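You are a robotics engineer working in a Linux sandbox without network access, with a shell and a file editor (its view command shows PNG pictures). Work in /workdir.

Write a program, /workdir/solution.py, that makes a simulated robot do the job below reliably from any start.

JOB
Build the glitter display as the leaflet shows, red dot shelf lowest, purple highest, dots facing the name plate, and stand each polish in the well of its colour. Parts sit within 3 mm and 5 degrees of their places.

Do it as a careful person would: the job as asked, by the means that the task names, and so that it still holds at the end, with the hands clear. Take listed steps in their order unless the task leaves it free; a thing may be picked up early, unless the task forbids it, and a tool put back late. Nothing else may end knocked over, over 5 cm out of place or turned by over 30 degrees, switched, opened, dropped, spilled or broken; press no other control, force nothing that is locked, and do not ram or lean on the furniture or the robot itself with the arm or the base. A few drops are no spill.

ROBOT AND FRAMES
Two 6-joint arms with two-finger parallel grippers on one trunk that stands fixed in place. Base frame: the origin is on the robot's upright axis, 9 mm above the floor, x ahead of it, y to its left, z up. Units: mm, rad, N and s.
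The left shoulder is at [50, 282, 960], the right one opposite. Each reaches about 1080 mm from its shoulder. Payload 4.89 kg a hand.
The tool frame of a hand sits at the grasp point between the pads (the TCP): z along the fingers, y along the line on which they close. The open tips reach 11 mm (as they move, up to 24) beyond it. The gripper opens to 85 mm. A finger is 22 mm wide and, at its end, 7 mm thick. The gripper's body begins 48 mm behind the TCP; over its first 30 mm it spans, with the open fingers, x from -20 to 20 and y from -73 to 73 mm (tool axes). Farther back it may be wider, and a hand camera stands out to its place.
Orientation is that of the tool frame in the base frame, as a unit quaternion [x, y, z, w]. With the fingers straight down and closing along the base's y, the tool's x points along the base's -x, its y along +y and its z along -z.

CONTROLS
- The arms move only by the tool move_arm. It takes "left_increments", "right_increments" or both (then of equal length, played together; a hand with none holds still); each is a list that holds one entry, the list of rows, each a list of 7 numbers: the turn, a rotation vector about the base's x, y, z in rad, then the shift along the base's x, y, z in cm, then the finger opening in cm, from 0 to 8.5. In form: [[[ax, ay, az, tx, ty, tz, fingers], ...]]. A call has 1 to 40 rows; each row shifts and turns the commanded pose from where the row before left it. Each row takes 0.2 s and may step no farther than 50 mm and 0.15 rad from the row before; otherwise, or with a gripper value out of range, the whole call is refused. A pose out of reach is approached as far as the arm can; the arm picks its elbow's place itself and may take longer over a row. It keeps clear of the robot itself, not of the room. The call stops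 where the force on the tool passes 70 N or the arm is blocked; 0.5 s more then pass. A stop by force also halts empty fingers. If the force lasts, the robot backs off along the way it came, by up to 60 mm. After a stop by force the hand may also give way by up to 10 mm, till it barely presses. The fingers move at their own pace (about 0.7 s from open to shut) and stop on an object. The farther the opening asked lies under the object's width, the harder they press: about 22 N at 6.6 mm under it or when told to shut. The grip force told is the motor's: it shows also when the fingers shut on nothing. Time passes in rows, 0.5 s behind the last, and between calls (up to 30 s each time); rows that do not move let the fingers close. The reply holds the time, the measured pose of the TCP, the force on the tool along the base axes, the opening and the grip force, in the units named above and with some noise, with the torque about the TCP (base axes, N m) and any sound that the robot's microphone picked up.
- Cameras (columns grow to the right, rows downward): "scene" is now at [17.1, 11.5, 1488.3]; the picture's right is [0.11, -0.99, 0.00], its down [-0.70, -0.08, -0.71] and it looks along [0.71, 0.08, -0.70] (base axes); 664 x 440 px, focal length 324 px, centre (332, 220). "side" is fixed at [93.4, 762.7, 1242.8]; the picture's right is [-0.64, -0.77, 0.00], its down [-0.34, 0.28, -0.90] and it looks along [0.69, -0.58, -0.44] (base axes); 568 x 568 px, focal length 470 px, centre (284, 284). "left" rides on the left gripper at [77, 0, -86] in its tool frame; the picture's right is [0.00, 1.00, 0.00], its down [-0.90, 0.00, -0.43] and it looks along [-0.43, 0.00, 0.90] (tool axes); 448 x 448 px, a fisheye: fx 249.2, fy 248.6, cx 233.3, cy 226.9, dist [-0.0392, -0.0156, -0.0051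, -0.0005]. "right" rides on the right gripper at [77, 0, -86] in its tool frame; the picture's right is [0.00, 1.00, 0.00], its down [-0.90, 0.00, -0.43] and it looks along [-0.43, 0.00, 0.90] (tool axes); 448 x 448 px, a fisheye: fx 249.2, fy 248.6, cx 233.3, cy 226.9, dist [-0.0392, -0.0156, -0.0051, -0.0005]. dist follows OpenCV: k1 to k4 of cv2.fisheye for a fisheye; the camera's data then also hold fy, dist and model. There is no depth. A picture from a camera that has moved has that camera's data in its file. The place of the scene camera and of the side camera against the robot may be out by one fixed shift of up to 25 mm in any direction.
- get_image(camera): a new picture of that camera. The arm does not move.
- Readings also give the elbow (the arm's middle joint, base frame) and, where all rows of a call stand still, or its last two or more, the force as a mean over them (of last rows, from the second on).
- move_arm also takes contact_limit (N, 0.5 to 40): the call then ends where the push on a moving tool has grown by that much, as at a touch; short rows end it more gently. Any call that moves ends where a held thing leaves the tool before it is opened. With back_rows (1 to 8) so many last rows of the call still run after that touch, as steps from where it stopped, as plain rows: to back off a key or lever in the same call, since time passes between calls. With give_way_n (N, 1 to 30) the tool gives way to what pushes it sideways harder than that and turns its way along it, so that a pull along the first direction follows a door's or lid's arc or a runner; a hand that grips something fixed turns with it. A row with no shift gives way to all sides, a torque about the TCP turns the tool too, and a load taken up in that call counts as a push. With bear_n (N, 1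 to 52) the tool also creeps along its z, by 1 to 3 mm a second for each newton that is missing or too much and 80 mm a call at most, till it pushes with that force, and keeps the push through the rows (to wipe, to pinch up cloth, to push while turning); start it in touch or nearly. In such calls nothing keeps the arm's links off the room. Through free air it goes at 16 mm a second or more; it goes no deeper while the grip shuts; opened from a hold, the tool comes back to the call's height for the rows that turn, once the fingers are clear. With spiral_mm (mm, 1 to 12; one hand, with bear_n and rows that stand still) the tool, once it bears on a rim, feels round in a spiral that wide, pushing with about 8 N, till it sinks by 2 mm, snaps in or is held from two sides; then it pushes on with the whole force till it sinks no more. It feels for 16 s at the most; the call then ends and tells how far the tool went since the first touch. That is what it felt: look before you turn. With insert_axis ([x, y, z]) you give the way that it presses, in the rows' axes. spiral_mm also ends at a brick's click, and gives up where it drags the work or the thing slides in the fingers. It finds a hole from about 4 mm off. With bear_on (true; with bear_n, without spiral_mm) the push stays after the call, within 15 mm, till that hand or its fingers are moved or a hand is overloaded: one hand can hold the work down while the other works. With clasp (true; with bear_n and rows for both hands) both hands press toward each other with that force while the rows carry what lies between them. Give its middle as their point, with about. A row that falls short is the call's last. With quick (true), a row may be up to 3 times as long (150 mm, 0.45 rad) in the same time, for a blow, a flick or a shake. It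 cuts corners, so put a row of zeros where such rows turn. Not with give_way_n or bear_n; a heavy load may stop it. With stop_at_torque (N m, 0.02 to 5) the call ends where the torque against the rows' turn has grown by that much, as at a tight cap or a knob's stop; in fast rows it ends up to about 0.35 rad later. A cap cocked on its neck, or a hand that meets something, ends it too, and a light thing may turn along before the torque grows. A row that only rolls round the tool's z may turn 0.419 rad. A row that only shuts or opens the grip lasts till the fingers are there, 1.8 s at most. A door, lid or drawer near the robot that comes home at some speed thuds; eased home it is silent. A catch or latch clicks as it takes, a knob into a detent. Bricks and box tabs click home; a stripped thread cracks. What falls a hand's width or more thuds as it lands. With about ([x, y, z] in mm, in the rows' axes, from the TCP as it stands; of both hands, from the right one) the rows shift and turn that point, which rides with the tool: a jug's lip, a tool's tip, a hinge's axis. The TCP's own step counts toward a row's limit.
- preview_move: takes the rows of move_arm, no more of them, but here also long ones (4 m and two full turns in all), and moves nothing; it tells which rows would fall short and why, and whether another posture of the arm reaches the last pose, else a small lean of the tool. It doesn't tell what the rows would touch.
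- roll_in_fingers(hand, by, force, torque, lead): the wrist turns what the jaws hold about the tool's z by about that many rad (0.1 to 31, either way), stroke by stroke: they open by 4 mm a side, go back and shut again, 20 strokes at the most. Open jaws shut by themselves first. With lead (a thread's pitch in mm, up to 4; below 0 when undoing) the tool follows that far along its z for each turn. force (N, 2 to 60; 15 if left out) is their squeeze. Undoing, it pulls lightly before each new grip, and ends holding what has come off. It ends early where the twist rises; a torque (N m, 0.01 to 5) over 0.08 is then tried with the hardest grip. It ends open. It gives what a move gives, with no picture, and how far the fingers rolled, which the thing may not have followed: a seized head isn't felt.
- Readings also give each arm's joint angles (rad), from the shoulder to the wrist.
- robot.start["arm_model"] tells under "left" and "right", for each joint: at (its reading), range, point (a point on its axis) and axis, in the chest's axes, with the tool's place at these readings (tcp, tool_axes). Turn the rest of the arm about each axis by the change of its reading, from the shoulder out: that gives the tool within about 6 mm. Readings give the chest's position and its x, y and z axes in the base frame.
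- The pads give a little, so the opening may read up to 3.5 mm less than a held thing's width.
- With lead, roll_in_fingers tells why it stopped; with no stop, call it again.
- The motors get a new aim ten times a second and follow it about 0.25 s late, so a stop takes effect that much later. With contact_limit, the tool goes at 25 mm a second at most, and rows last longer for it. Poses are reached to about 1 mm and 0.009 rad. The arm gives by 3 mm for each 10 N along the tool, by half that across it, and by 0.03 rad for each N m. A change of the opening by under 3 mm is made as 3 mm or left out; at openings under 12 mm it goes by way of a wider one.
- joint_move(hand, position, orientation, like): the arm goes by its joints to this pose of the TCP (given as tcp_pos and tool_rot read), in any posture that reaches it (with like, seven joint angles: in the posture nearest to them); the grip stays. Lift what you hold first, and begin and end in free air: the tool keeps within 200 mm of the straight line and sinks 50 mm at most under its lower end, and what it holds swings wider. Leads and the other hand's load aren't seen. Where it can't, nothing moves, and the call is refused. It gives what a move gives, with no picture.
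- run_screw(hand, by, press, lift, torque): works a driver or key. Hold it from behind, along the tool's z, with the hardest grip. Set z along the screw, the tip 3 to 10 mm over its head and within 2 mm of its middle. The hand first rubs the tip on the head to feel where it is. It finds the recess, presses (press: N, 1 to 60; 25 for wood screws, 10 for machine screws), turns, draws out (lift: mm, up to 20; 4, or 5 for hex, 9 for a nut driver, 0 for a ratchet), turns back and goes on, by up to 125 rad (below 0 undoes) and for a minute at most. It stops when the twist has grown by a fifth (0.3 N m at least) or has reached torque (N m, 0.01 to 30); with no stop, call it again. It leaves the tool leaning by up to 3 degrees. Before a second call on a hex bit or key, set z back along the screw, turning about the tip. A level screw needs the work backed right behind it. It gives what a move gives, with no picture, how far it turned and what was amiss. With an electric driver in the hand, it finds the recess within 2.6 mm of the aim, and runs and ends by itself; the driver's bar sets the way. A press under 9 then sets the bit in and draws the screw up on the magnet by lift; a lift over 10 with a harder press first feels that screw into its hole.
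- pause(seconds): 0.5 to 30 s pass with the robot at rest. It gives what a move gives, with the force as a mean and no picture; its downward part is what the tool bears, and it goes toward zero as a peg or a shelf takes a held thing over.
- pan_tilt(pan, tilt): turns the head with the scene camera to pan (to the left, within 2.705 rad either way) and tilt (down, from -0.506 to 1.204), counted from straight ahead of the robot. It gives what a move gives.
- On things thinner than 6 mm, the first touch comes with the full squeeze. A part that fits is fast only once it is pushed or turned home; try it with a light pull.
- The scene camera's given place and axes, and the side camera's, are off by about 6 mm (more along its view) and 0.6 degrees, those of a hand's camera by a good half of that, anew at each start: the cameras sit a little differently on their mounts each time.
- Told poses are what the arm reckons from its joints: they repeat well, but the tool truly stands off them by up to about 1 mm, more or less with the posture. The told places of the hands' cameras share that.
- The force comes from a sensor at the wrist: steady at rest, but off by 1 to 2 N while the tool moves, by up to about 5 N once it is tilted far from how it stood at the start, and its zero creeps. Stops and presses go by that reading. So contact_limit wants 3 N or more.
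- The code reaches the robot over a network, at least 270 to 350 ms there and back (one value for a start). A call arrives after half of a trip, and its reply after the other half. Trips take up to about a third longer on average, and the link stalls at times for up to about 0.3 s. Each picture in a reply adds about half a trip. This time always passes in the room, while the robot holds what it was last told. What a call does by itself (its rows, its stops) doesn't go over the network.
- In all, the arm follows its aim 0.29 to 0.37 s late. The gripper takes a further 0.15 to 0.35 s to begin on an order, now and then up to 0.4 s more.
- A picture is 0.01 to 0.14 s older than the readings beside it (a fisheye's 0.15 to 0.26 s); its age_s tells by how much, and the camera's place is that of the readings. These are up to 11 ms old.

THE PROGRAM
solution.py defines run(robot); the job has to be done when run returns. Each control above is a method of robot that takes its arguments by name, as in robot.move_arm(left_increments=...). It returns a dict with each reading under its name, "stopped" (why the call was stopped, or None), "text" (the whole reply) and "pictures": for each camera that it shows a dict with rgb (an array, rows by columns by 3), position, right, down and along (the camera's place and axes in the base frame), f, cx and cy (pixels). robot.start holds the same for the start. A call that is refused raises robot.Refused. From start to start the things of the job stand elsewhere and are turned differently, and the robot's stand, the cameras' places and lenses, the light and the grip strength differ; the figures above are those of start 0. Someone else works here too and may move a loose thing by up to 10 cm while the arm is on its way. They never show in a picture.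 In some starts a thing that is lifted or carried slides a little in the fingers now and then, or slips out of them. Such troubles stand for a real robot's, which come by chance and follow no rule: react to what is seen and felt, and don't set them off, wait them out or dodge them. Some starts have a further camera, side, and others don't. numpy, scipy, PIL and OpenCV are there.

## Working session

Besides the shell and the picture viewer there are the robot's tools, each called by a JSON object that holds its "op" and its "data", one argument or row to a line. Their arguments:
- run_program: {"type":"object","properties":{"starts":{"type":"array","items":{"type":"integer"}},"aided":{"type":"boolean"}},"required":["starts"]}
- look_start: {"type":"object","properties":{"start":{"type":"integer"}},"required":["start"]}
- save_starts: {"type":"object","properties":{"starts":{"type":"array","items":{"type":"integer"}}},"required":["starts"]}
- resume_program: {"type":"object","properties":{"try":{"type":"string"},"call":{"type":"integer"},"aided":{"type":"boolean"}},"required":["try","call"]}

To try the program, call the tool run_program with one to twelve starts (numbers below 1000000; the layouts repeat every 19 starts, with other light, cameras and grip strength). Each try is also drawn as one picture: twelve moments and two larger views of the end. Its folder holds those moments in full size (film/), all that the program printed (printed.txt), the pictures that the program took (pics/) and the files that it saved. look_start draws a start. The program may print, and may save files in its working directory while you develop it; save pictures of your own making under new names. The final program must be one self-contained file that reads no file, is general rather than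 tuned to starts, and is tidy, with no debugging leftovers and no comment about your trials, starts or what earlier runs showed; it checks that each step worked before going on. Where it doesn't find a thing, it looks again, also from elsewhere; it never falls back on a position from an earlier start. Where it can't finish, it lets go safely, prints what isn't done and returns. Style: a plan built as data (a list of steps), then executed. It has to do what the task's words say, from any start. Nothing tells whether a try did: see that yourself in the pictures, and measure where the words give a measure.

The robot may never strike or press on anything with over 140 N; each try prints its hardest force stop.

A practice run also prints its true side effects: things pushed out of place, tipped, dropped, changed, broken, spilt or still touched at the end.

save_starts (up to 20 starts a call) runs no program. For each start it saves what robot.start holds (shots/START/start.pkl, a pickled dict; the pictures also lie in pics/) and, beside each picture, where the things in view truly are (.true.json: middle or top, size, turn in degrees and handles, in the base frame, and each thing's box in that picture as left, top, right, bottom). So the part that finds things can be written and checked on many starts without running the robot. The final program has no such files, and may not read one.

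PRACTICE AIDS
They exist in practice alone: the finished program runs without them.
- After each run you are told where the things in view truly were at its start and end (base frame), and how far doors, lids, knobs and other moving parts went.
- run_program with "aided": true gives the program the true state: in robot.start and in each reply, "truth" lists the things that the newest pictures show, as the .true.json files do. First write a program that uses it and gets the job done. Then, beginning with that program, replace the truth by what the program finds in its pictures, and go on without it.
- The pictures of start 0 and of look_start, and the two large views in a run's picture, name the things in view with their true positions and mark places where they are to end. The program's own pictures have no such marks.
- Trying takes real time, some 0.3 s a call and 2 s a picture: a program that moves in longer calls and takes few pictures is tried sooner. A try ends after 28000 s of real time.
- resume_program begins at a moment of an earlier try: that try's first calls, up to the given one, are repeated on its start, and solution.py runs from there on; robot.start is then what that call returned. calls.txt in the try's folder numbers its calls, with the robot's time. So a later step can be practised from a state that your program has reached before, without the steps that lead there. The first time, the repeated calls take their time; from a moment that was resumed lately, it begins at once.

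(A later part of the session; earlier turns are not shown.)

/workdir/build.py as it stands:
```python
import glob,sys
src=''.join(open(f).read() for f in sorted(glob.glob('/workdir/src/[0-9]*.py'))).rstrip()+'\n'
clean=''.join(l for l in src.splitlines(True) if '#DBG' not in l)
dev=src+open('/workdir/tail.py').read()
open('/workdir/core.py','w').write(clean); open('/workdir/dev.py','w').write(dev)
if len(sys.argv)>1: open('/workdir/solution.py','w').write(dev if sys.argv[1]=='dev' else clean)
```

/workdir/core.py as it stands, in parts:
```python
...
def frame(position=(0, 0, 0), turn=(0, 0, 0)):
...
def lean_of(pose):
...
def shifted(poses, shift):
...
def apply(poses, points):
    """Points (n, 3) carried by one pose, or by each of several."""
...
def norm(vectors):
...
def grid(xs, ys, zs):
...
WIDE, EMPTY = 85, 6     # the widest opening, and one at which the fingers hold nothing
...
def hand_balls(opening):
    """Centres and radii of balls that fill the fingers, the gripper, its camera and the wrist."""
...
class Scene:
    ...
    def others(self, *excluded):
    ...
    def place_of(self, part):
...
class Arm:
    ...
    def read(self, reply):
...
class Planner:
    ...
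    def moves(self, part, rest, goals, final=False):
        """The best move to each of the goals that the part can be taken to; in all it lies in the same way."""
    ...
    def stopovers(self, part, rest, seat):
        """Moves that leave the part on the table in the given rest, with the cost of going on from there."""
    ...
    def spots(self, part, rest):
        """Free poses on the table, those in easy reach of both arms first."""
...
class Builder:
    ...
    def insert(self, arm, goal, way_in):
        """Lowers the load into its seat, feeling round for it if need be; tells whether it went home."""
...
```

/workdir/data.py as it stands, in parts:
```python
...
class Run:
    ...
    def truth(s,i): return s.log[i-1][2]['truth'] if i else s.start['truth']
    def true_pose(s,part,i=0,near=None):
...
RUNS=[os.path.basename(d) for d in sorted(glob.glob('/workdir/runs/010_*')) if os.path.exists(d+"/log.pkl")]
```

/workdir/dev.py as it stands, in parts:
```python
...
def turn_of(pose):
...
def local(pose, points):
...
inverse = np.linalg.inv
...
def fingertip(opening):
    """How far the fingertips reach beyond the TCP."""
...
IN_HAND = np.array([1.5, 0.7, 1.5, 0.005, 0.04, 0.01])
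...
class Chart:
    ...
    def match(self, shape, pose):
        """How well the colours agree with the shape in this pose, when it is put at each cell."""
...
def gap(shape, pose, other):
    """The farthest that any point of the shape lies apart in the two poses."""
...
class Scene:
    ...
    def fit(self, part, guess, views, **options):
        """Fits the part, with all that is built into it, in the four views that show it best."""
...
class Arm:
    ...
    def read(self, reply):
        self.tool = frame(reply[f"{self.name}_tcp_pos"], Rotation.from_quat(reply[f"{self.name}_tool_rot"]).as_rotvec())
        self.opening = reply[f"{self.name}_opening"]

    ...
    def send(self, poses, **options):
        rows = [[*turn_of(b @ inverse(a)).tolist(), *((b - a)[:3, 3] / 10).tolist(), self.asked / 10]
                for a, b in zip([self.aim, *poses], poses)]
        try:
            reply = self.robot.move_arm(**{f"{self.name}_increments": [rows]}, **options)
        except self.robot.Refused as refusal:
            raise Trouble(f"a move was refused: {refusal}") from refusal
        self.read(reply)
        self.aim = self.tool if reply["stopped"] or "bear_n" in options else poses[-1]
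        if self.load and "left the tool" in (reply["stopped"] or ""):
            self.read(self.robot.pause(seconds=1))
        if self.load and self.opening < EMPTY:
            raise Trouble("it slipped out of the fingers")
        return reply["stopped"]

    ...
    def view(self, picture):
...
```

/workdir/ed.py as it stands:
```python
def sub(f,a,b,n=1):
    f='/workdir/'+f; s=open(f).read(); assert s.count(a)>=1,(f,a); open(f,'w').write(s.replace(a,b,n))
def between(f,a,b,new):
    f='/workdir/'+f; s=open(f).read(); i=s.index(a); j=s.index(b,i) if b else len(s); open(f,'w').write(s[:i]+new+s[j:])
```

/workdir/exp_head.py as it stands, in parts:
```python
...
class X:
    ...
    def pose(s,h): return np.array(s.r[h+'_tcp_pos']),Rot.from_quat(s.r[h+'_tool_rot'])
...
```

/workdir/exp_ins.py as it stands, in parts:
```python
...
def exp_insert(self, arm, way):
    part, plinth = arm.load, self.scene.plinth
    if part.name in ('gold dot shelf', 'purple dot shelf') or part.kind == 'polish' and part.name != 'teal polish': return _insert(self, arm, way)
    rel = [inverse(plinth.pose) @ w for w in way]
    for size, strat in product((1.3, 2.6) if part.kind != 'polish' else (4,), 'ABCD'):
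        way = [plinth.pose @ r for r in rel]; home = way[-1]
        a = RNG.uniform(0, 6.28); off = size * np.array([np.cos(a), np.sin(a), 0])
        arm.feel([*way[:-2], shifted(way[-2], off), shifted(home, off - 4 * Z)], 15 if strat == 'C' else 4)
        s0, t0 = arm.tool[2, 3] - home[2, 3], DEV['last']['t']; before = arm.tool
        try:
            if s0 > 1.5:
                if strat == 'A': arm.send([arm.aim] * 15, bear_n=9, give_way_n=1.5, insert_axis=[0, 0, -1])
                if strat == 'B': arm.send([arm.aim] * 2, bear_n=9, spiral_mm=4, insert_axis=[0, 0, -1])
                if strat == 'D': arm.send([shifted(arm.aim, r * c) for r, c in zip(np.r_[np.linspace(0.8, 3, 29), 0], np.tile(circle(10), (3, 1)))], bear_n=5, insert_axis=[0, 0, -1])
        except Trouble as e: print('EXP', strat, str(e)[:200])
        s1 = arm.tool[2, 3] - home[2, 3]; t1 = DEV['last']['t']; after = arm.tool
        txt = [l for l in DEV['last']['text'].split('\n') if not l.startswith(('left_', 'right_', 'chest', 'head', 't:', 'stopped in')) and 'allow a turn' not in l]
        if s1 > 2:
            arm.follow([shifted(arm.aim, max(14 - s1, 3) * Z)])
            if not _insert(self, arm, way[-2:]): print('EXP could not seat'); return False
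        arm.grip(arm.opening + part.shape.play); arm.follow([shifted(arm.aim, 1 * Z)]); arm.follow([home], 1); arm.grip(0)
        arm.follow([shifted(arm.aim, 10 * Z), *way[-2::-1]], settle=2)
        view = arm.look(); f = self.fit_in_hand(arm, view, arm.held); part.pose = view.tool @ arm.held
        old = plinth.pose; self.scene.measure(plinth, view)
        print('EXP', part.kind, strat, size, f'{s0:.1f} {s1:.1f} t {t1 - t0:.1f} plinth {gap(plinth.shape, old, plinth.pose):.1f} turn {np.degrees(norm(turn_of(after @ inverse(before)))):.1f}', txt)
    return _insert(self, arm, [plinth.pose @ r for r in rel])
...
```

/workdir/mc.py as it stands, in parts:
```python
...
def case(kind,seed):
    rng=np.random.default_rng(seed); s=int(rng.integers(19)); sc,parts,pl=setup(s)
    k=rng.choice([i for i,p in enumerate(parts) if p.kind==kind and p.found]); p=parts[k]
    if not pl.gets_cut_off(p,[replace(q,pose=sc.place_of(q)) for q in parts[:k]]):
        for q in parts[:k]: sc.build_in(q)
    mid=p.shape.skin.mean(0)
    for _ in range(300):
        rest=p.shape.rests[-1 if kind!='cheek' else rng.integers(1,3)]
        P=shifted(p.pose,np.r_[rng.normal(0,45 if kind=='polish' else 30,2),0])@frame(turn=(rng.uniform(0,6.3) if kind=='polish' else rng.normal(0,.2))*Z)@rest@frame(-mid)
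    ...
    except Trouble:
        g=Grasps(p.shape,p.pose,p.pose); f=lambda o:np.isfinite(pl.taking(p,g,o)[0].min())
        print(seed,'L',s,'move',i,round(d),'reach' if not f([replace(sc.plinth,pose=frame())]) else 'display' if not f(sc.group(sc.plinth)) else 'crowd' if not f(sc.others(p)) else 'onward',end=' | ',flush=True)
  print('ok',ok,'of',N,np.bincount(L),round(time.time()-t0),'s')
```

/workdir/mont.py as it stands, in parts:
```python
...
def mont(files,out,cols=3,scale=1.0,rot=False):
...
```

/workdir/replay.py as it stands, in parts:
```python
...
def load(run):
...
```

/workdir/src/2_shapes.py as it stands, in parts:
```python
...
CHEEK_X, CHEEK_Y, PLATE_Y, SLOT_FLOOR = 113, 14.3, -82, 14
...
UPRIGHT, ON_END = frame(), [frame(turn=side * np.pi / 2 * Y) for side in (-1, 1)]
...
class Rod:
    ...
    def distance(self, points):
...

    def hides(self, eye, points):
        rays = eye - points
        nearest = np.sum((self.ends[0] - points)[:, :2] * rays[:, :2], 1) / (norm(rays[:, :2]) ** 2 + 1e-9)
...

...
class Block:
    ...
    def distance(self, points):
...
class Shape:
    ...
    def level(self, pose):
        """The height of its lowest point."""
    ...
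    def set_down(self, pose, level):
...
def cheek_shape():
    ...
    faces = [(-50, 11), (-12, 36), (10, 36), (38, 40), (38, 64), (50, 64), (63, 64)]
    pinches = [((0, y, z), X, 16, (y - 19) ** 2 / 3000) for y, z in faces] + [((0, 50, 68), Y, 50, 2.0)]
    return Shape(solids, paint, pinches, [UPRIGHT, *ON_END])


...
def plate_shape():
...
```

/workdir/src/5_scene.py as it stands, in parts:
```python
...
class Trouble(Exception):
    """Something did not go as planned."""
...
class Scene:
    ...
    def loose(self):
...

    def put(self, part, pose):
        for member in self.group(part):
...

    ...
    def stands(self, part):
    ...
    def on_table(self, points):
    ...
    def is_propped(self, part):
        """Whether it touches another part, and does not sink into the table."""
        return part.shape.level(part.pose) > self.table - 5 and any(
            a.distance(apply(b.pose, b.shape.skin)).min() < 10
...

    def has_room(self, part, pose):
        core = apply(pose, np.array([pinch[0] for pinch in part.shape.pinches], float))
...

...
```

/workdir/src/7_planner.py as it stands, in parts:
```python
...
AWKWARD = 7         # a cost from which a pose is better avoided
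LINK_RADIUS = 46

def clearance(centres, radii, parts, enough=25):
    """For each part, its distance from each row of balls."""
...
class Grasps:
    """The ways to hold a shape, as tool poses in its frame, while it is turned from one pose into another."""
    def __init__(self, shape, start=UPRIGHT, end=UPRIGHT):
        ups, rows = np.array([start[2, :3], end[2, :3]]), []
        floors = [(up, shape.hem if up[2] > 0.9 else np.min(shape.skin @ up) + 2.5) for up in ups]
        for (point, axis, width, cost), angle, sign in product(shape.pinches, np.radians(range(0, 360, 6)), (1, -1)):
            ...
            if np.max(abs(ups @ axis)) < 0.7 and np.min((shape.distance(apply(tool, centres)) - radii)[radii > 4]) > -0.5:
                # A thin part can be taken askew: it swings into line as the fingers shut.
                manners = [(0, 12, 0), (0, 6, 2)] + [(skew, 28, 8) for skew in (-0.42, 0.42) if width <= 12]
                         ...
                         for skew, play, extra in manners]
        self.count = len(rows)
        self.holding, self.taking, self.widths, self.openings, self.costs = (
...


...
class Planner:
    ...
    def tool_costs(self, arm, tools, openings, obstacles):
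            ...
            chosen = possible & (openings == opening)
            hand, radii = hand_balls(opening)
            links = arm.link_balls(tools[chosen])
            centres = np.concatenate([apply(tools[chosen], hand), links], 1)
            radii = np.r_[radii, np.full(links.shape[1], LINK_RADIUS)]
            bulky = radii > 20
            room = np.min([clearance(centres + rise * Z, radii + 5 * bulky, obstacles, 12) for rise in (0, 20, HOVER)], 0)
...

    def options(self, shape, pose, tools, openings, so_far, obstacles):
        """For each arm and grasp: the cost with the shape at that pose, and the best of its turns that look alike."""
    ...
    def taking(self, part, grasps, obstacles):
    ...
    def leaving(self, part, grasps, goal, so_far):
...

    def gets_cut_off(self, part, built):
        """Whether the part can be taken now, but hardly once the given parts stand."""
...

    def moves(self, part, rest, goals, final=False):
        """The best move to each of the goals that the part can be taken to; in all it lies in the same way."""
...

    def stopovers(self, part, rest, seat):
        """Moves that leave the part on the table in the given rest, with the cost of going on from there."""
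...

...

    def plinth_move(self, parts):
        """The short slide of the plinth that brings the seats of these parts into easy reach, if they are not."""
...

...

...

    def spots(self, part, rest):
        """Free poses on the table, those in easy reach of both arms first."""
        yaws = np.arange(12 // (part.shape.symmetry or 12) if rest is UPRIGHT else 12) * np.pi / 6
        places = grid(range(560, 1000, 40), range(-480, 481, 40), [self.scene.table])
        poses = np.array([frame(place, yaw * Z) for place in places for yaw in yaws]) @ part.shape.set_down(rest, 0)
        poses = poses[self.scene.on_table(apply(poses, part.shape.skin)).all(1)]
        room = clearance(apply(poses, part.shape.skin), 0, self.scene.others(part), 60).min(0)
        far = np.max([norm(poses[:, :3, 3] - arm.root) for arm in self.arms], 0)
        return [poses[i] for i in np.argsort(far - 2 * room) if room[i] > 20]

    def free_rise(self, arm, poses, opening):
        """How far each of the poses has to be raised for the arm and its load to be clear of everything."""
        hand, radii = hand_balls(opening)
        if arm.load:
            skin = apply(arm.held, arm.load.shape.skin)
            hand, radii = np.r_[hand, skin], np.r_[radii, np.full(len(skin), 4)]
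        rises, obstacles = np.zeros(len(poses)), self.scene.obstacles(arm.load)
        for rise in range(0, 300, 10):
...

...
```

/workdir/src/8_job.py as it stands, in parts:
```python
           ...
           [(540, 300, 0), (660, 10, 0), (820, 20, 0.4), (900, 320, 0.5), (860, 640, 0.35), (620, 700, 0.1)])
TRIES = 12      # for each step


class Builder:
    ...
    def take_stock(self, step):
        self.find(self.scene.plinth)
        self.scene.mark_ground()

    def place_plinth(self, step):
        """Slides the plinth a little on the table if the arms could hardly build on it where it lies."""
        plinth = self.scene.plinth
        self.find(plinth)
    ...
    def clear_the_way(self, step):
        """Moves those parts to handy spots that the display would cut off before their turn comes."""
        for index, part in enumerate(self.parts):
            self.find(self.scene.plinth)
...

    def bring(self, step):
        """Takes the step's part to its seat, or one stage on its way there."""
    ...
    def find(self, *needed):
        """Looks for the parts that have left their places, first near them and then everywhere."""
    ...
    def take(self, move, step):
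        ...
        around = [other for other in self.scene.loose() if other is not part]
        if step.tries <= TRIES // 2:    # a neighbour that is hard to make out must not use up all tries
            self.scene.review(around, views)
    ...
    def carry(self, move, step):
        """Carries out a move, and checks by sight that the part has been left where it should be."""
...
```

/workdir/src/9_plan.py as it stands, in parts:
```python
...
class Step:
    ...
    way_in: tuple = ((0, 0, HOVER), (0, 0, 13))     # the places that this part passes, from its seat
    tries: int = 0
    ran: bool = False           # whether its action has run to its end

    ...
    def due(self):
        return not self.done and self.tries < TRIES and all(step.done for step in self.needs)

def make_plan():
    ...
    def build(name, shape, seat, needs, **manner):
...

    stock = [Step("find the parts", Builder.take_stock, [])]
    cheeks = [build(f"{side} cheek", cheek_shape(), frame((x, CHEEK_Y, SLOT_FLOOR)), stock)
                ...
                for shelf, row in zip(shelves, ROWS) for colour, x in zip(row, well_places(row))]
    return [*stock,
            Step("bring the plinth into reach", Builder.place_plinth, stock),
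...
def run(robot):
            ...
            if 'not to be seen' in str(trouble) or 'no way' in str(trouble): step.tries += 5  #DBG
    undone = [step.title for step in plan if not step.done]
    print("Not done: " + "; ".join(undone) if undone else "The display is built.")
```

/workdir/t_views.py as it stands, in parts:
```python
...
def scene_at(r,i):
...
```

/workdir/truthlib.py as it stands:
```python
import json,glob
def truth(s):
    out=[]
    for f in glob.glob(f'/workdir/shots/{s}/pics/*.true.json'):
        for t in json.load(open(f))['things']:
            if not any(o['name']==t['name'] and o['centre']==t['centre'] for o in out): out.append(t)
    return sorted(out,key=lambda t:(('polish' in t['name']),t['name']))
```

```bash
cd /workdir && python3 - <<'E'
from ed import *
between('src/7_planner.py','                # A thin part can be taken askew','        self.count','''                # A part that is thin, or that lies, can be taken askew: it swings into line as the fingers shut.
                skews = [0.55 * ups[0] @ tool[:3, :3]] if ups[0][2] < 0.5 else [0.42 * X] if width <= 12 else []
                manners = [(0 * X, 12, 0), (0 * X, 6, 2)] + [(side * skew, 28, 8) for skew in skews for side in (-1, 1)]
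                rows += [(tool, tool @ frame(turn=skew), width, width + play, cost + 1.25 * leans @ leans + extra)
                         for skew, play, extra in manners]
''')
sub('src/2_shapes.py','''for y, z in faces] + [((0, 50, 68), Y, 50, 2.0)]
''','''for y, z in faces]
    pinches += [((0, 50, 68), Y, 50, 2), ((0, -18, 25), Z, 50, 1), ((0, -68, 11), Z, 22, 5)]
''')
s=open('mc.py').read().replace("    try:\n","    g=Grasps(p.shape,p.pose,p.pose)\n    if len(sys.argv)>4 and np.isfinite(pl.taking(p,g,sc.others(p))[0].min()): ok+=1; continue\n    try:\n"); open('mc.py','w').write(s)
E
python3 build.py dev; export OMP_NUM_THREADS=1; (timeout 550 python3 mc.py polish 0 300 q > /tmp/a.txt 2>&1 & (timeout 270 python3 mc.py cheek 0 50; timeout 270 python3 mc.py plate 0 100 q) > /tmp/b.txt 2>&1; wait); cat /tmp/a.txt /tmp/b.txt
```

```text
43 L 9 move 0 808 crowd | 67 L 14 move 0 1056 reach | 92 L 8 move 0 1003 reach | 94 L 0 move 0 1011 reach | 97 L 2 move 0 998 display | 106 L 10 move 0 1036 reach | 131 L 8 move 0 1078 reach | 150 L 9 move 0 725 crowd | 166 L 17 move 0 1037 reach | 182 L 14 move 0 764 crowd | 187 L 10 move 0 727 display | 197 L 17 move 0 1036 reach | 199 L 8 move 0 1040 reach | 205 L 10 move 0 1126 reach | 227 L 7 move 0 1021 reach | 237 L 14 move 0 1084 reach | 262 L 14 move 0 964 crowd | 270 L 10 move 0 1079 reach | ok 282 of 300 [] 185 s
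2 L 15 move 0 900 crowd | 3 L 15 move 0 974 onward | 8 L 13 move 0 901 crowd | 11 L 2 move 0 869 onward | 16 L 10 move 0 833 onward | 19 L 11 move 0 960 onward | 22 L 14 move 0 886 crowd | 24 L 7 move 0 862 onward | 25 L 9 move 0 926 crowd | 26 L 16 move 0 834 onward | 30 L 2 move 0 853 onward | 35 L 1 move 0 889 crowd | 48 L 2 move 0 867 crowd | ok 37 of 50 [ 0  0 25 12] 125 s
60 L 3 move 0 1029 display | 65 L 3 move 0 1050 display | ok 98 of 100 [] 136 s
```

```bash
cd /workdir && cat > /tmp/t.py <<'E'
import sys; sys.path.insert(0,'/workdir')
from mc import *
for seed in (3,11,16,19,24,26,30):
    s,sc,pl,p=case('cheek',seed); out=[]
    for rest in p.shape.rests:
        sp=pl.spots(p,rest); out.append((len(sp),len(list(pl.moves(p,rest,sp[:200]))),sum(np.isfinite(m.cost) for m in pl.stopovers(p,rest,sc.place_of(p)))))
    print(seed,s,p.name,out)
E
OMP_NUM_THREADS=1 python3 /tmp/t.py; python3 - <<'E'
import cv2,glob
from mont import mont
mont([cv2.imread(f'/workdir/shots/{s}/pics/000_scene.png')[60:360,60:640] for s in (2,7,10,11,15,16)],'/workdir/pics/a.png',3,0.7)
E
```

```text
3 15 left cheek [(30, 0, 0), (3, 0, 0), (0, 0, 0)]
11 2 left cheek [(22, 0, 0), (1, 0, 0), (1, 1, np.int64(0))]
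16 10 right cheek [(34, 0, 0), (0, 0, 0), (0, 0, 0)]
19 11 left cheek [(30, 0, 0), (3, 1, np.int64(0)), (1, 0, 0)]
24 7 left cheek [(60, 0, 0), (2, 0, 0), (2, 1, np.int64(0))]
26 16 left cheek [(48, 0, 0), (1, 1, np.int64(0)), (2, 0, 0)]
30 2 left cheek [(22, 0, 0), (1, 0, 0), (1, 0, 0)]
```

View /workdir/pics/a.png

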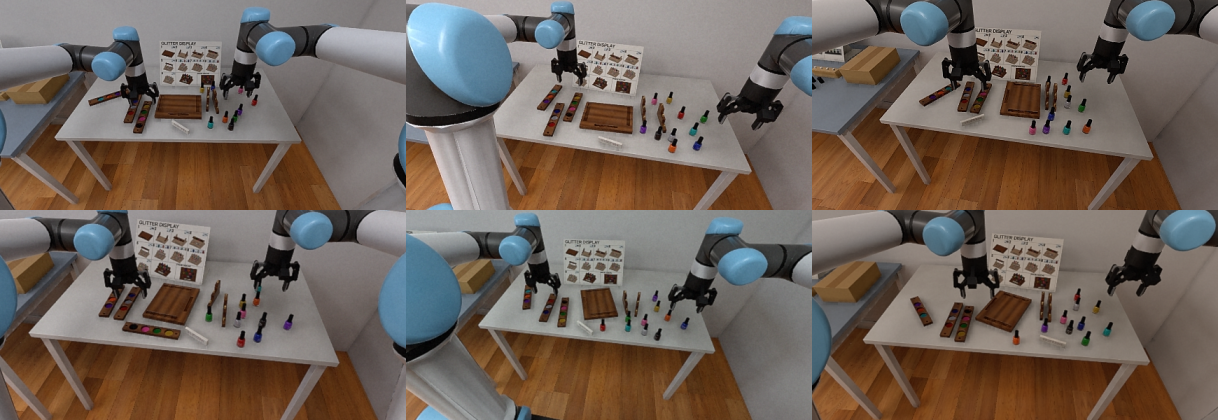

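```bash
cd /workdir && python3 - <<'E'
from ed import *
between('src/7_planner.py','                # A part that is thin','        self.count','''                # A part that is thin, or that lies, can be taken askew: it swings into line as the fingers shut.
                vertical = ups[0] @ tool[:3, :3]
                skews = [(0.55 * vertical, 38, 9), (0.85 * vertical, 62, 16)] if lies else [(0.42 * X, 28, 8)] * (width <= 12)
                manners = [(0 * X, 12, 0), (0 * X, 6, 2), *skews, *((-skew, *rest) for skew, *rest in skews)]
                rows += [(tool, tool @ frame(turn=skew), width, width + play, cost + 1.25 * leans @ leans + extra)
                         for skew, play, extra in manners if width + play <= WIDE]
''')
sub('src/7_planner.py','        ups, rows = np.array([start[2, :3], end[2, :3]]), []\n','        ups, lies, rows = np.array([start[2, :3], end[2, :3]]), lean_of(start) > 1, []\n')
between('src/7_planner.py','    def gets_cut_off','    def moves','''    def gets_cut_off(self, part):
        """Whether the part can be taken now, but hardly once the parts before it have been built in."""
        grasps, around = Grasps(part.shape, part.pose, part.pose), self.scene.others(part)
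        if not grasps.count:
            return False
        later = self.taking(part, grasps, around + self.scene.built_before(part))[0].min()
        return later > 6 and later > self.taking(part, grasps, around)[0].min() + 6

''')
between('src/7_planner.py','    def stopovers','    def plinth_move','''    def stopovers(self, part, rest, away_from=None):
        """Moves that leave the part on the table in the given rest, with the cost of going on from there."""
        ends = [UPRIGHT, *(ON_END if len(part.shape.rests) > 3 else [])]
        onward = next(grasps for grasps in (Grasps(part.shape, rest, end) for end in ends) if grasps.count)
        if rest is UPRIGHT:
            later = self.leaving(part, onward, self.scene.place_of(part), onward.costs)[0]
        else:
            later = onward.costs + (25 if Grasps(part.shape, rest).count else 50)
        obstacles = self.scene.others(part) + self.scene.built_before(part)
        spots = [spot for spot in self.spots(part, rest) if not away_from or away_from.distance(spot[:3, 3]) > 2 * CROWDING]
        for move in islice(self.moves(part, rest, spots[:200]), 30):
            again = self.options(part.shape, move.goal, onward.taking, onward.openings, later, obstacles)[0].min()
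            if np.isfinite(again):
                yield replace(move, cost=move.cost + 4 + again)

    def next_move(self, part, direct=True):
        """The move that takes the part to its seat, or to a spot from where that is easier, or a neighbour out of its way."""
        direct = direct and self.scene.stands(part)
        moves = list(self.moves(part, UPRIGHT, [self.scene.place_of(part)], True)) if direct else []
        for rest in part.shape.rests:
            if min((move.cost for move in moves), default=np.inf) > (5 if rest is UPRIGHT else 30):
                moves += self.stopovers(part, rest)
        for other in sorted(self.scene.loose(), key=part.distance_to):
            if not moves and other is not part and part.distance_to(other) < CROWDING:
                moves += self.stopovers(other, UPRIGHT, away_from=part)
        if not moves:
            raise Trouble(f"no way was found to move the {part.name}")
        return min(moves, key=lambda move: move.cost)

''')
between('src/7_planner.py','    def spots','    def free_rise','''    def spots(self, part, rest):
        """Free poses on the table, well apart from each other; those in easy reach of both arms come first."""
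        yaws = np.arange(12 // (part.shape.symmetry or 12) if rest is UPRIGHT else 12) * np.pi / 6
        turned = np.array([frame(turn=yaw * Z) for yaw in yaws]) @ part.shape.set_down(rest, self.scene.table)
        poses = np.concatenate([shifted(turned, place) for place in grid(range(560, 980, 20), range(-500, 501, 20), [0])])
        poses = poses[self.scene.on_table(apply(poses, part.shape.skin)).all(1)]
        room = clearance(apply(poses, part.shape.skin), 0, self.scene.obstacles(part), 60).min(0)
        far = np.max([norm(poses[:, :3, 3] - arm.root) for arm in self.arms], 0)
        chosen = np.empty((0, 4, 4))
        for i in np.argsort(far - 3 * room):
            if room[i] > 15 and not np.any((norm((chosen - poses[i])[:, :3, 3]) < 35)
                                           & (norm((chosen - poses[i])[:, 0, :3]) < 0.1)):
                chosen = np.r_[chosen, [poses[i]]]
        return chosen

''')
sub('src/7_planner.py','LINK_RADIUS = 46','CROWDING = 90       # a neighbour this near may be in the hand\'s way\nSAG = 20            # a load may slide down so far in the fingers\nLINK_RADIUS = 46')
between('src/7_planner.py','        hand, radii = hand_balls(opening)\n        if arm.load:','        rises, obs','''        hand, radii = hand_balls(opening)
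        if arm.load:
            skin = apply(arm.held, arm.load.shape.skin)
            hand, radii = np.r_[hand, skin, skin - SAG * arm.aim[2, :3]], np.r_[radii, np.full(2 * len(skin), 2)]
''')
sub('src/2_shapes.py','''    def hides(self, eye, points):
        return self.shape.hides(local''','''    def distance_to(self, other):
        return min(a.distance(apply(b.pose, b.shape.skin)).min() for a, b in ((self, other), (other, self)))

    def hides(self, eye, points):
        return self.shape.hides(local''')
between('src/5_scene.py','        return part.shape.level(part.pose) > self.table - 5','    def has_room','''        return part.shape.level(part.pose) > self.table - 5 and min(map(part.distance_to, self.others())) < 10

''')
sub('src/5_scene.py','''    def put(self''','''    def built_before(self, part):
        """The parts that are yet to be built in before this one, as they will stand."""
        return [replace(earlier, pose=self.place_of(earlier))
                for earlier in self.parts[1:self.parts.index(part)] if not earlier.built]

    def put(self''')
between('src/8_job.py','        for index, part in enumerate(self.parts):','    def bring','''        self.find(self.scene.plinth)
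        for part in self.scene.loose():
            if self.planner.gets_cut_off(part):
                self.carry(self.planner.next_move(part, direct=False), step)

''')
sub('src/8_job.py','TRIES = 12      # for each step\n','')
sub('src/8_job.py','step.tries <= TRIES // 2','step.tries <= step.limit // 2')
sub('src/9_plan.py','    tries: int = 0\n','    needed: bool = True         # false if it only eases later steps\n    limit: int = 12             # how often it may be tried\n    tries: int = 0\n')
sub('src/9_plan.py','self.tries < TRIES','self.tries < self.limit')
between('src/9_plan.py','    return [*stock,','def run','''    plate = build("name plate", plate_shape(), frame((0, PLATE_Y, SLOT_FLOOR)), shelves)
    plan = [*stock, Step("bring the plinth into reach", Builder.place_plinth, stock, needed=False, limit=4)]
    for step in (*cheeks, *shelves, *reversed(polishes), plate):
        plan += [Step("clear the way", Builder.clear_the_way, step.needs, needed=False, limit=4), step]
    return plan + [Step("check the display", Builder.inspect, stock), Step("take the hands away", Builder.withdraw, [])]


''')
sub('src/9_plan.py','if not step.done]','if step.needed and not step.done]')
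sub('src/9_plan.py','Builder.take_stock, [])','Builder.take_stock, [], limit=3)')
sub('mc.py','pl.gets_cut_off(p,[replace(q,pose=sc.place_of(q)) for q in parts[:k]])','pl.gets_cut_off(p)')
E
python3 build.py dev; export OMP_NUM_THREADS=1; (timeout 550 python3 mc.py polish 0 300 q > /tmp/a.txt 2>&1 & (timeout 550 python3 mc.py cheek 0 60) > /tmp/b.txt 2>&1; wait); cat /tmp/a.txt /tmp/b.txt
```

```text
67 L 14 move 2 1056 reach | 94 L 0 move 1 1011 reach | 131 L 8 move 0 1078 reach | 166 L 17 move 0 1037 reach | 197 L 17 move 0 1036 reach | 199 L 8 move 0 1040 reach | 205 L 10 move 0 1126 reach | 227 L 7 move 1 1021 reach | 237 L 14 move 1 1084 reach | 270 L 10 move 1 1079 reach | ok 290 of 300 [0 0 0 0 2] 253 s
ok 60 of 60 [ 0  0 21 34  4  1] 331 s
```

```bash
cd /workdir && cat > t_sag.py <<'E'
from t_views import *
import dev
dev.note=lambda *a:0
def sih(sc,p,v,held,reaches,op,free=IN_HAND):
    pads=v.tool@frame((fingertip(op)-11)*Z); f=sc.fit(p,v.tool@held,[v],freedom=free,pivot=pads,reaches=reaches); return replace(f,pose=inverse(v.tool)@f.pose)
out=[]
for name in RUNS[int(sys.argv[1])::2]:
    r=Run(name); H=[(int(m[1]),m[2]) for m in (re.match(r'(\d+) hand ([a-z ]+?) seen',l) for l in r.notes) if m]
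    for (i,n),(j,n2) in zip(H,H[1:]):
        if n!=n2 or j!=i+2 or r.log[i-2][1][r.hand(i)+'_increments'][0].__len__()!=1 or 'purple dot' in n: continue
        sc,st=scene_at(r,i); p=st[n].part; a,b=r.view(i),r.view(j); op=r.log[i-2][2][r.hand(i)+'_opening']
        if p.kind=='cheek': p=min((q for q in sc.parts if q.kind=='cheek'),key=lambda q:norm((q.pose-a.tool)[:3,3]))
        P=r.true_pose(p,i) if p.kind!='cheek' else p.pose
        if P is None: continue
        p.built=False; f0=sih(sc,p,a,inverse(a.tool)@P,(5,3,2,2),op)
        fs=[sih(sc,p,b,shifted(f0.pose,-s*b.tool[2,:3]),(12,9,7,5,3,2,2),op) for s in (0,6,12,18,24)]
        key={'polish':p.name.split()[0]+' glitter','cheek':'cheek'}.get(p.kind,p.name)
        c=[min((local(v.tool,np.array(t['centre'],float)) for t in r.truth(k) if key in t['name']),key=norm,default=np.zeros(3)) for v,k in((a,i),(b,j))]
        out.append((name[4:],j,n,float(norm(c[1]-c[0])),f0.edges,[(f.edges,f.paint,gap(p.shape,f0.pose,f.pose),np.degrees(turn_of(f.pose@inverse(f0.pose)))[1]) for f in fs]))
pickle.dump(out,open(f'/tmp/sag{sys.argv[1]}.pkl','wb'))
E
export OMP_NUM_THREADS=1; python3 t_sag.py 0 & python3 t_sag.py 1; wait; cat > t_sag2.py <<'E'
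import pickle,numpy as np
o=pickle.load(open('/tmp/sag0.pkl','rb'))+pickle.load(open('/tmp/sag1.pkl','rb')); print(len(o))
for n,j,p,t,e0,fs in o:
    k=int(np.argmax([f[0]-0.01*f[2] for f in fs])); f=fs[k]
    if t>2.5 or f[2]>(6 if 'pol' in p else 3.2): print(n,j,p,'true %.1f e0 %.2f'%(t,e0),k,' '.join('[e%.2f g%.1f r%.0f]'%(f[0],f[2],f[3]) for f in fs))
E
python3 t_sag2.py
```

```text
166
start19 173 right cheek true 0.5 e0 0.89 1 [e0.78 g4.0 r1] [e0.82 g8.2 r2] [e0.76 g10.7 r3] [e0.65 g16.4 r4] [e0.21 g19.3 r0]
start19 210 gold dot shelf true 4.6 e0 0.92 2 [e0.72 g12.9 r4] [e0.76 g12.8 r4] [e0.79 g12.7 r4] [e0.76 g12.5 r3] [e0.27 g24.3 r0]
start19 396 silver polish true 1.0 e0 0.62 0 [e0.60 g6.0 r3] [e0.59 g5.5 r4] [e0.36 g11.8 r-2] [e0.24 g14.7 r-1] [e0.37 g27.9 r6]
start23 224 black polish true 0.8 e0 0.57 1 [e0.47 g6.2 r5] [e0.60 g6.7 r6] [e0.62 g12.7 r-1] [e0.65 g16.0 r-1] [e0.52 g22.2 r-3]
start23 279 gold polish true 17.5 e0 0.76 1 [e0.25 g4.6 r-4] [e0.56 g14.8 r-1] [e0.50 g15.4 r0] [e0.47 g16.1 r0] [e0.44 g17.2 r-0]
start23 346 navy polish true 1.7 e0 0.48 0 [e0.54 g7.5 r-6] [e0.46 g9.2 r-4] [e0.50 g13.7 r-4] [e0.44 g17.5 r-2] [e0.30 g26.3 r-8]
start23 401 name plate true 1.7 e0 1.00 0 [e0.84 g10.8 r-6] [e0.67 g9.2 r-7] [e0.71 g12.8 r-8] [e0.78 g20.6 r-15] [e0.71 g26.7 r-18]
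start27 280 silver polish true 0.8 e0 0.77 0 [e0.64 g7.0 r5] [e0.57 g6.9 r7] [e0.38 g9.3 r-0] [e0.30 g15.7 r-0] [e0.29 g21.5 r9]
start32 208 black polish true 0.3 e0 0.70 0 [e0.65 g6.7 r6] [e0.63 g8.1 r8] [e0.54 g7.4 r3] [e0.39 g18.5 r-4] [e0.33 g22.4 r-4]
start34 190 black polish true 1.0 e0 0.51 1 [e0.39 g4.5 r1] [e0.45 g6.9 r2] [e0.48 g14.0 r-2] [e0.54 g18.5 r-1] [e0.48 g22.2 r-1]
start37 351 silver polish true 0.4 e0 0.57 2 [e0.62 g4.5 r3] [e0.69 g5.0 r6] [e0.75 g6.1 r6] [e0.42 g20.3 r5] [e0.16 g24.6 r3]
start37 405 name plate true 0.8 e0 1.00 1 [e0.90 g5.4 r-3] [e0.91 g3.4 r-2] [e0.67 g9.5 r-1] [e0.39 g22.2 r-10] [e0.44 g28.7 r-15]
start20 477 silver polish true 1.0 e0 0.63 0 [e0.46 g7.9 r5] [e0.42 g8.4 r7] [e0.30 g7.9 r8] [e0.49 g11.5 r8] [e0.30 g16.5 r8]
start20 514 name plate true 0.7 e0 0.82 1 [e0.87 g0.7 r0] [e1.00 g5.4 r3] [e1.00 g11.2 r5] [e0.91 g16.8 r8] [e0.79 g22.0 r11]
start26 60 right cheek true 0.9 e0 0.88 1 [e0.50 g3.7 r2] [e0.64 g3.5 r1] [e0.54 g6.4 r2] [e0.38 g11.7 r0] [e0.30 g19.0 r-1]
start26 280 silver polish true 0.8 e0 0.60 1 [e0.43 g7.9 r5] [e0.47 g7.4 r7] [e0.43 g5.5 r6] [e0.24 g20.7 r11] [e0.20 g24.9 r7]
start33 189 black polish true 0.7 e0 0.58 3 [e0.28 g2.0 r1] [e0.39 g6.4 r2] [e0.47 g13.4 r-2] [e0.55 g18.4 r-4] [e0.41 g24.3 r-4]
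start33 261 navy polish true 0.8 e0 0.68 0 [e0.55 g6.7 r-5] [e0.42 g7.6 r-4] [e0.31 g13.1 r-1] [e0.37 g16.0 r0] [e0.21 g19.9 r0]
start33 279 silver polish true 1.0 e0 0.57 1 [e0.64 g9.3 r7] [e0.64 g8.8 r7] [e0.64 g8.8 r8] [e0.25 g12.5 r1] [e0.12 g25.7 r6]
start36 191 black polish true 0.4 e0 0.56 3 [e0.33 g2.7 r-2] [e0.44 g4.2 r0] [e0.56 g13.5 r-6] [e0.63 g19.1 r-6] [e0.59 g24.6 r-7]
start36 284 silver polish true 0.6 e0 0.73 0 [e0.51 g6.5 r4] [e0.41 g4.8 r5] [e0.39 g8.7 r2] [e0.26 g17.2 r-1] [e0.30 g22.2 r3]
```

```bash
cd /workdir && ls && wc -l src/* && cat build.py && cat tail.py
```

```text
allplan.sh
build.py
cal0.py
cal1.py
calls.py
colstat.py
core.py
data.py
dev.py
ed.py
ev.sh
events.py
exp_head.py
exp_ins.py
fakesim.py
instat.py
mc.py
mont.py
movestat.py
pick.py
pics
replay.py
runs
runviews.py
scorestat.py
shots
slidestat.py
solution.py
src
src_old
start0
stat10.py
survey_views.py
t_det.py
t_hand.py
t_hand2.py
t_ident.py
t_low.py
t_mem.py
t_plan.py
t_plate.py
t_sag.py
t_sag2.py
t_seat.py
t_views.py
tail.py
truthlib.py
vis0.py
   77 src/1_geometry.py
  251 src/2_shapes.py
   38 src/3_hand.py
  288 src/4_vision.py
  204 src/5_scene.py
  129 src/6_arm.py
  235 src/7_planner.py
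  251 src/8_job.py
   60 src/9_plan.py
 1533 total
import glob,sys
src=''.join(open(f).read() for f in sorted(glob.glob('/workdir/src/[0-9]*.py'))).rstrip()+'\n'
clean=''.join(l for l in src.splitlines(True) if '#DBG' not in l)
dev=src+open('/workdir/tail.py').read()
open('/workdir/core.py','w').write(clean); open('/workdir/dev.py','w').write(dev)
if len(sys.argv)>1: open('/workdir/solution.py','w').write(dev if sys.argv[1]=='dev' else clean)


# ---- development only ----
import pickle, traceback
np.set_printoptions(suppress=True, precision=1, linewidth=200)
DEV = dict(log=[], truth={}, last={})
def _f(v): return np.array2string(np.asarray(v, float), formatter={'float_kind': lambda x: f'{x:.1f}'})
def true_miss(part, pose):
    key = {'polish': part.name.split()[0] + ' glitter', 'cheek': 'cheek'}.get(part.kind, part.name)
    tt = [t for t in DEV['truth'] or [] if key in t['name']]
    if not tt: return ''
    mid = apply(pose, np.array([[0, 0, {'polish': 27, 'cheek': 45.6, 'shelf': 8, 'plate': 15, 'plinth': 11}[part.kind]]]))[0]
    t = min(tt, key=lambda t: norm(mid - t['centre']))
    yaw = (np.degrees(np.arctan2(pose[1, 0], pose[0, 0])) - t['yaw'] + 90) % 180 - 90
    return f" T{_f(mid - t['centre'])}" + (f' y{yaw:.1f}' if part.shape.symmetry else '') + (f" tilt{t['tilt']}" if t['tilt'] else '')
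def note(tag, part, *a):
    s = f"{len(DEV['log'])} {tag} {part.name if part else ''} "
    if a and isinstance(a[0], Fit):
        f = a[0]; ref = a[1] if len(a) > 1 else part.pose; piv = a[2] if len(a) > 2 else frame(ref[:3, 3])
        d = inverse(piv) @ f.pose @ inverse(ref) @ piv
        s += f"seen {f.seen:.2f} e {f.edges:.2f} p {f.paint:.2f} d{_f(d[:3, 3])}{_f(np.degrees(turn_of(d)))}" + true_miss(part, f.pose)
    elif a and isinstance(a[0], Move):
        m = a[0]; t = m.goal @ m.holding
        s += f"{m.arm.name} lean {180 - np.degrees(lean_of(t)):.0f} roll {m.arm.roll(part.pose @ m.taking):.1f}>{m.arm.roll(t):.1f} at {_f(apply(m.holding, np.array([[0, 0, fingertip(m.width) - 11]]))[0])} cost {m.cost:.1f} final {m.final} goal {_f(m.goal[:3, 3])}"
    else:
        s += ' '.join(_f(x) if isinstance(x, (np.ndarray, float)) else str(x) for x in a)
        if tag in ('insert', 'spiral'): s += ' F' + str([DEV['last'].get(h + '_ft_force') for h in ('left', 'right') if DEV['last'].get(h + '_opening', 99) < 70])
    print(s)
class Recorder:
    def __init__(s, robot):
        s.robot, s.start, s.Refused = robot, robot.start, robot.Refused
        DEV['truth'] = robot.start.get('truth'); DEV['log'].clear()
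    def __getattr__(s, name):
        def call(**kw):
            r = getattr(s.robot, name)(**kw)
            if r.get('pictures'): DEV['truth'] = r.get('truth')
            else: DEV['last'] = r
            DEV['log'].append((name, kw, dict(r, pictures={k: dict(p, rgb=None) for k, p in (r.get('pictures') or {}).items()})))
            return r
        return call
_run = run
def run(robot):
    import sys
    if type(robot).__name__ != 'Fake': globals()['print'] = lambda *a: open('notes.txt', 'a').write(' '.join(map(str, a)) + '\n')
    try: _run(Recorder(robot))
    except Exception: print(traceback.format_exc()[-900:])
    finally:
        if type(robot).__name__ != 'Fake': pickle.dump((dict(robot.start, pictures={k: dict(p, rgb=None) for k, p in robot.start['pictures'].items()}), DEV['log']), open('log.pkl', 'wb'))
```

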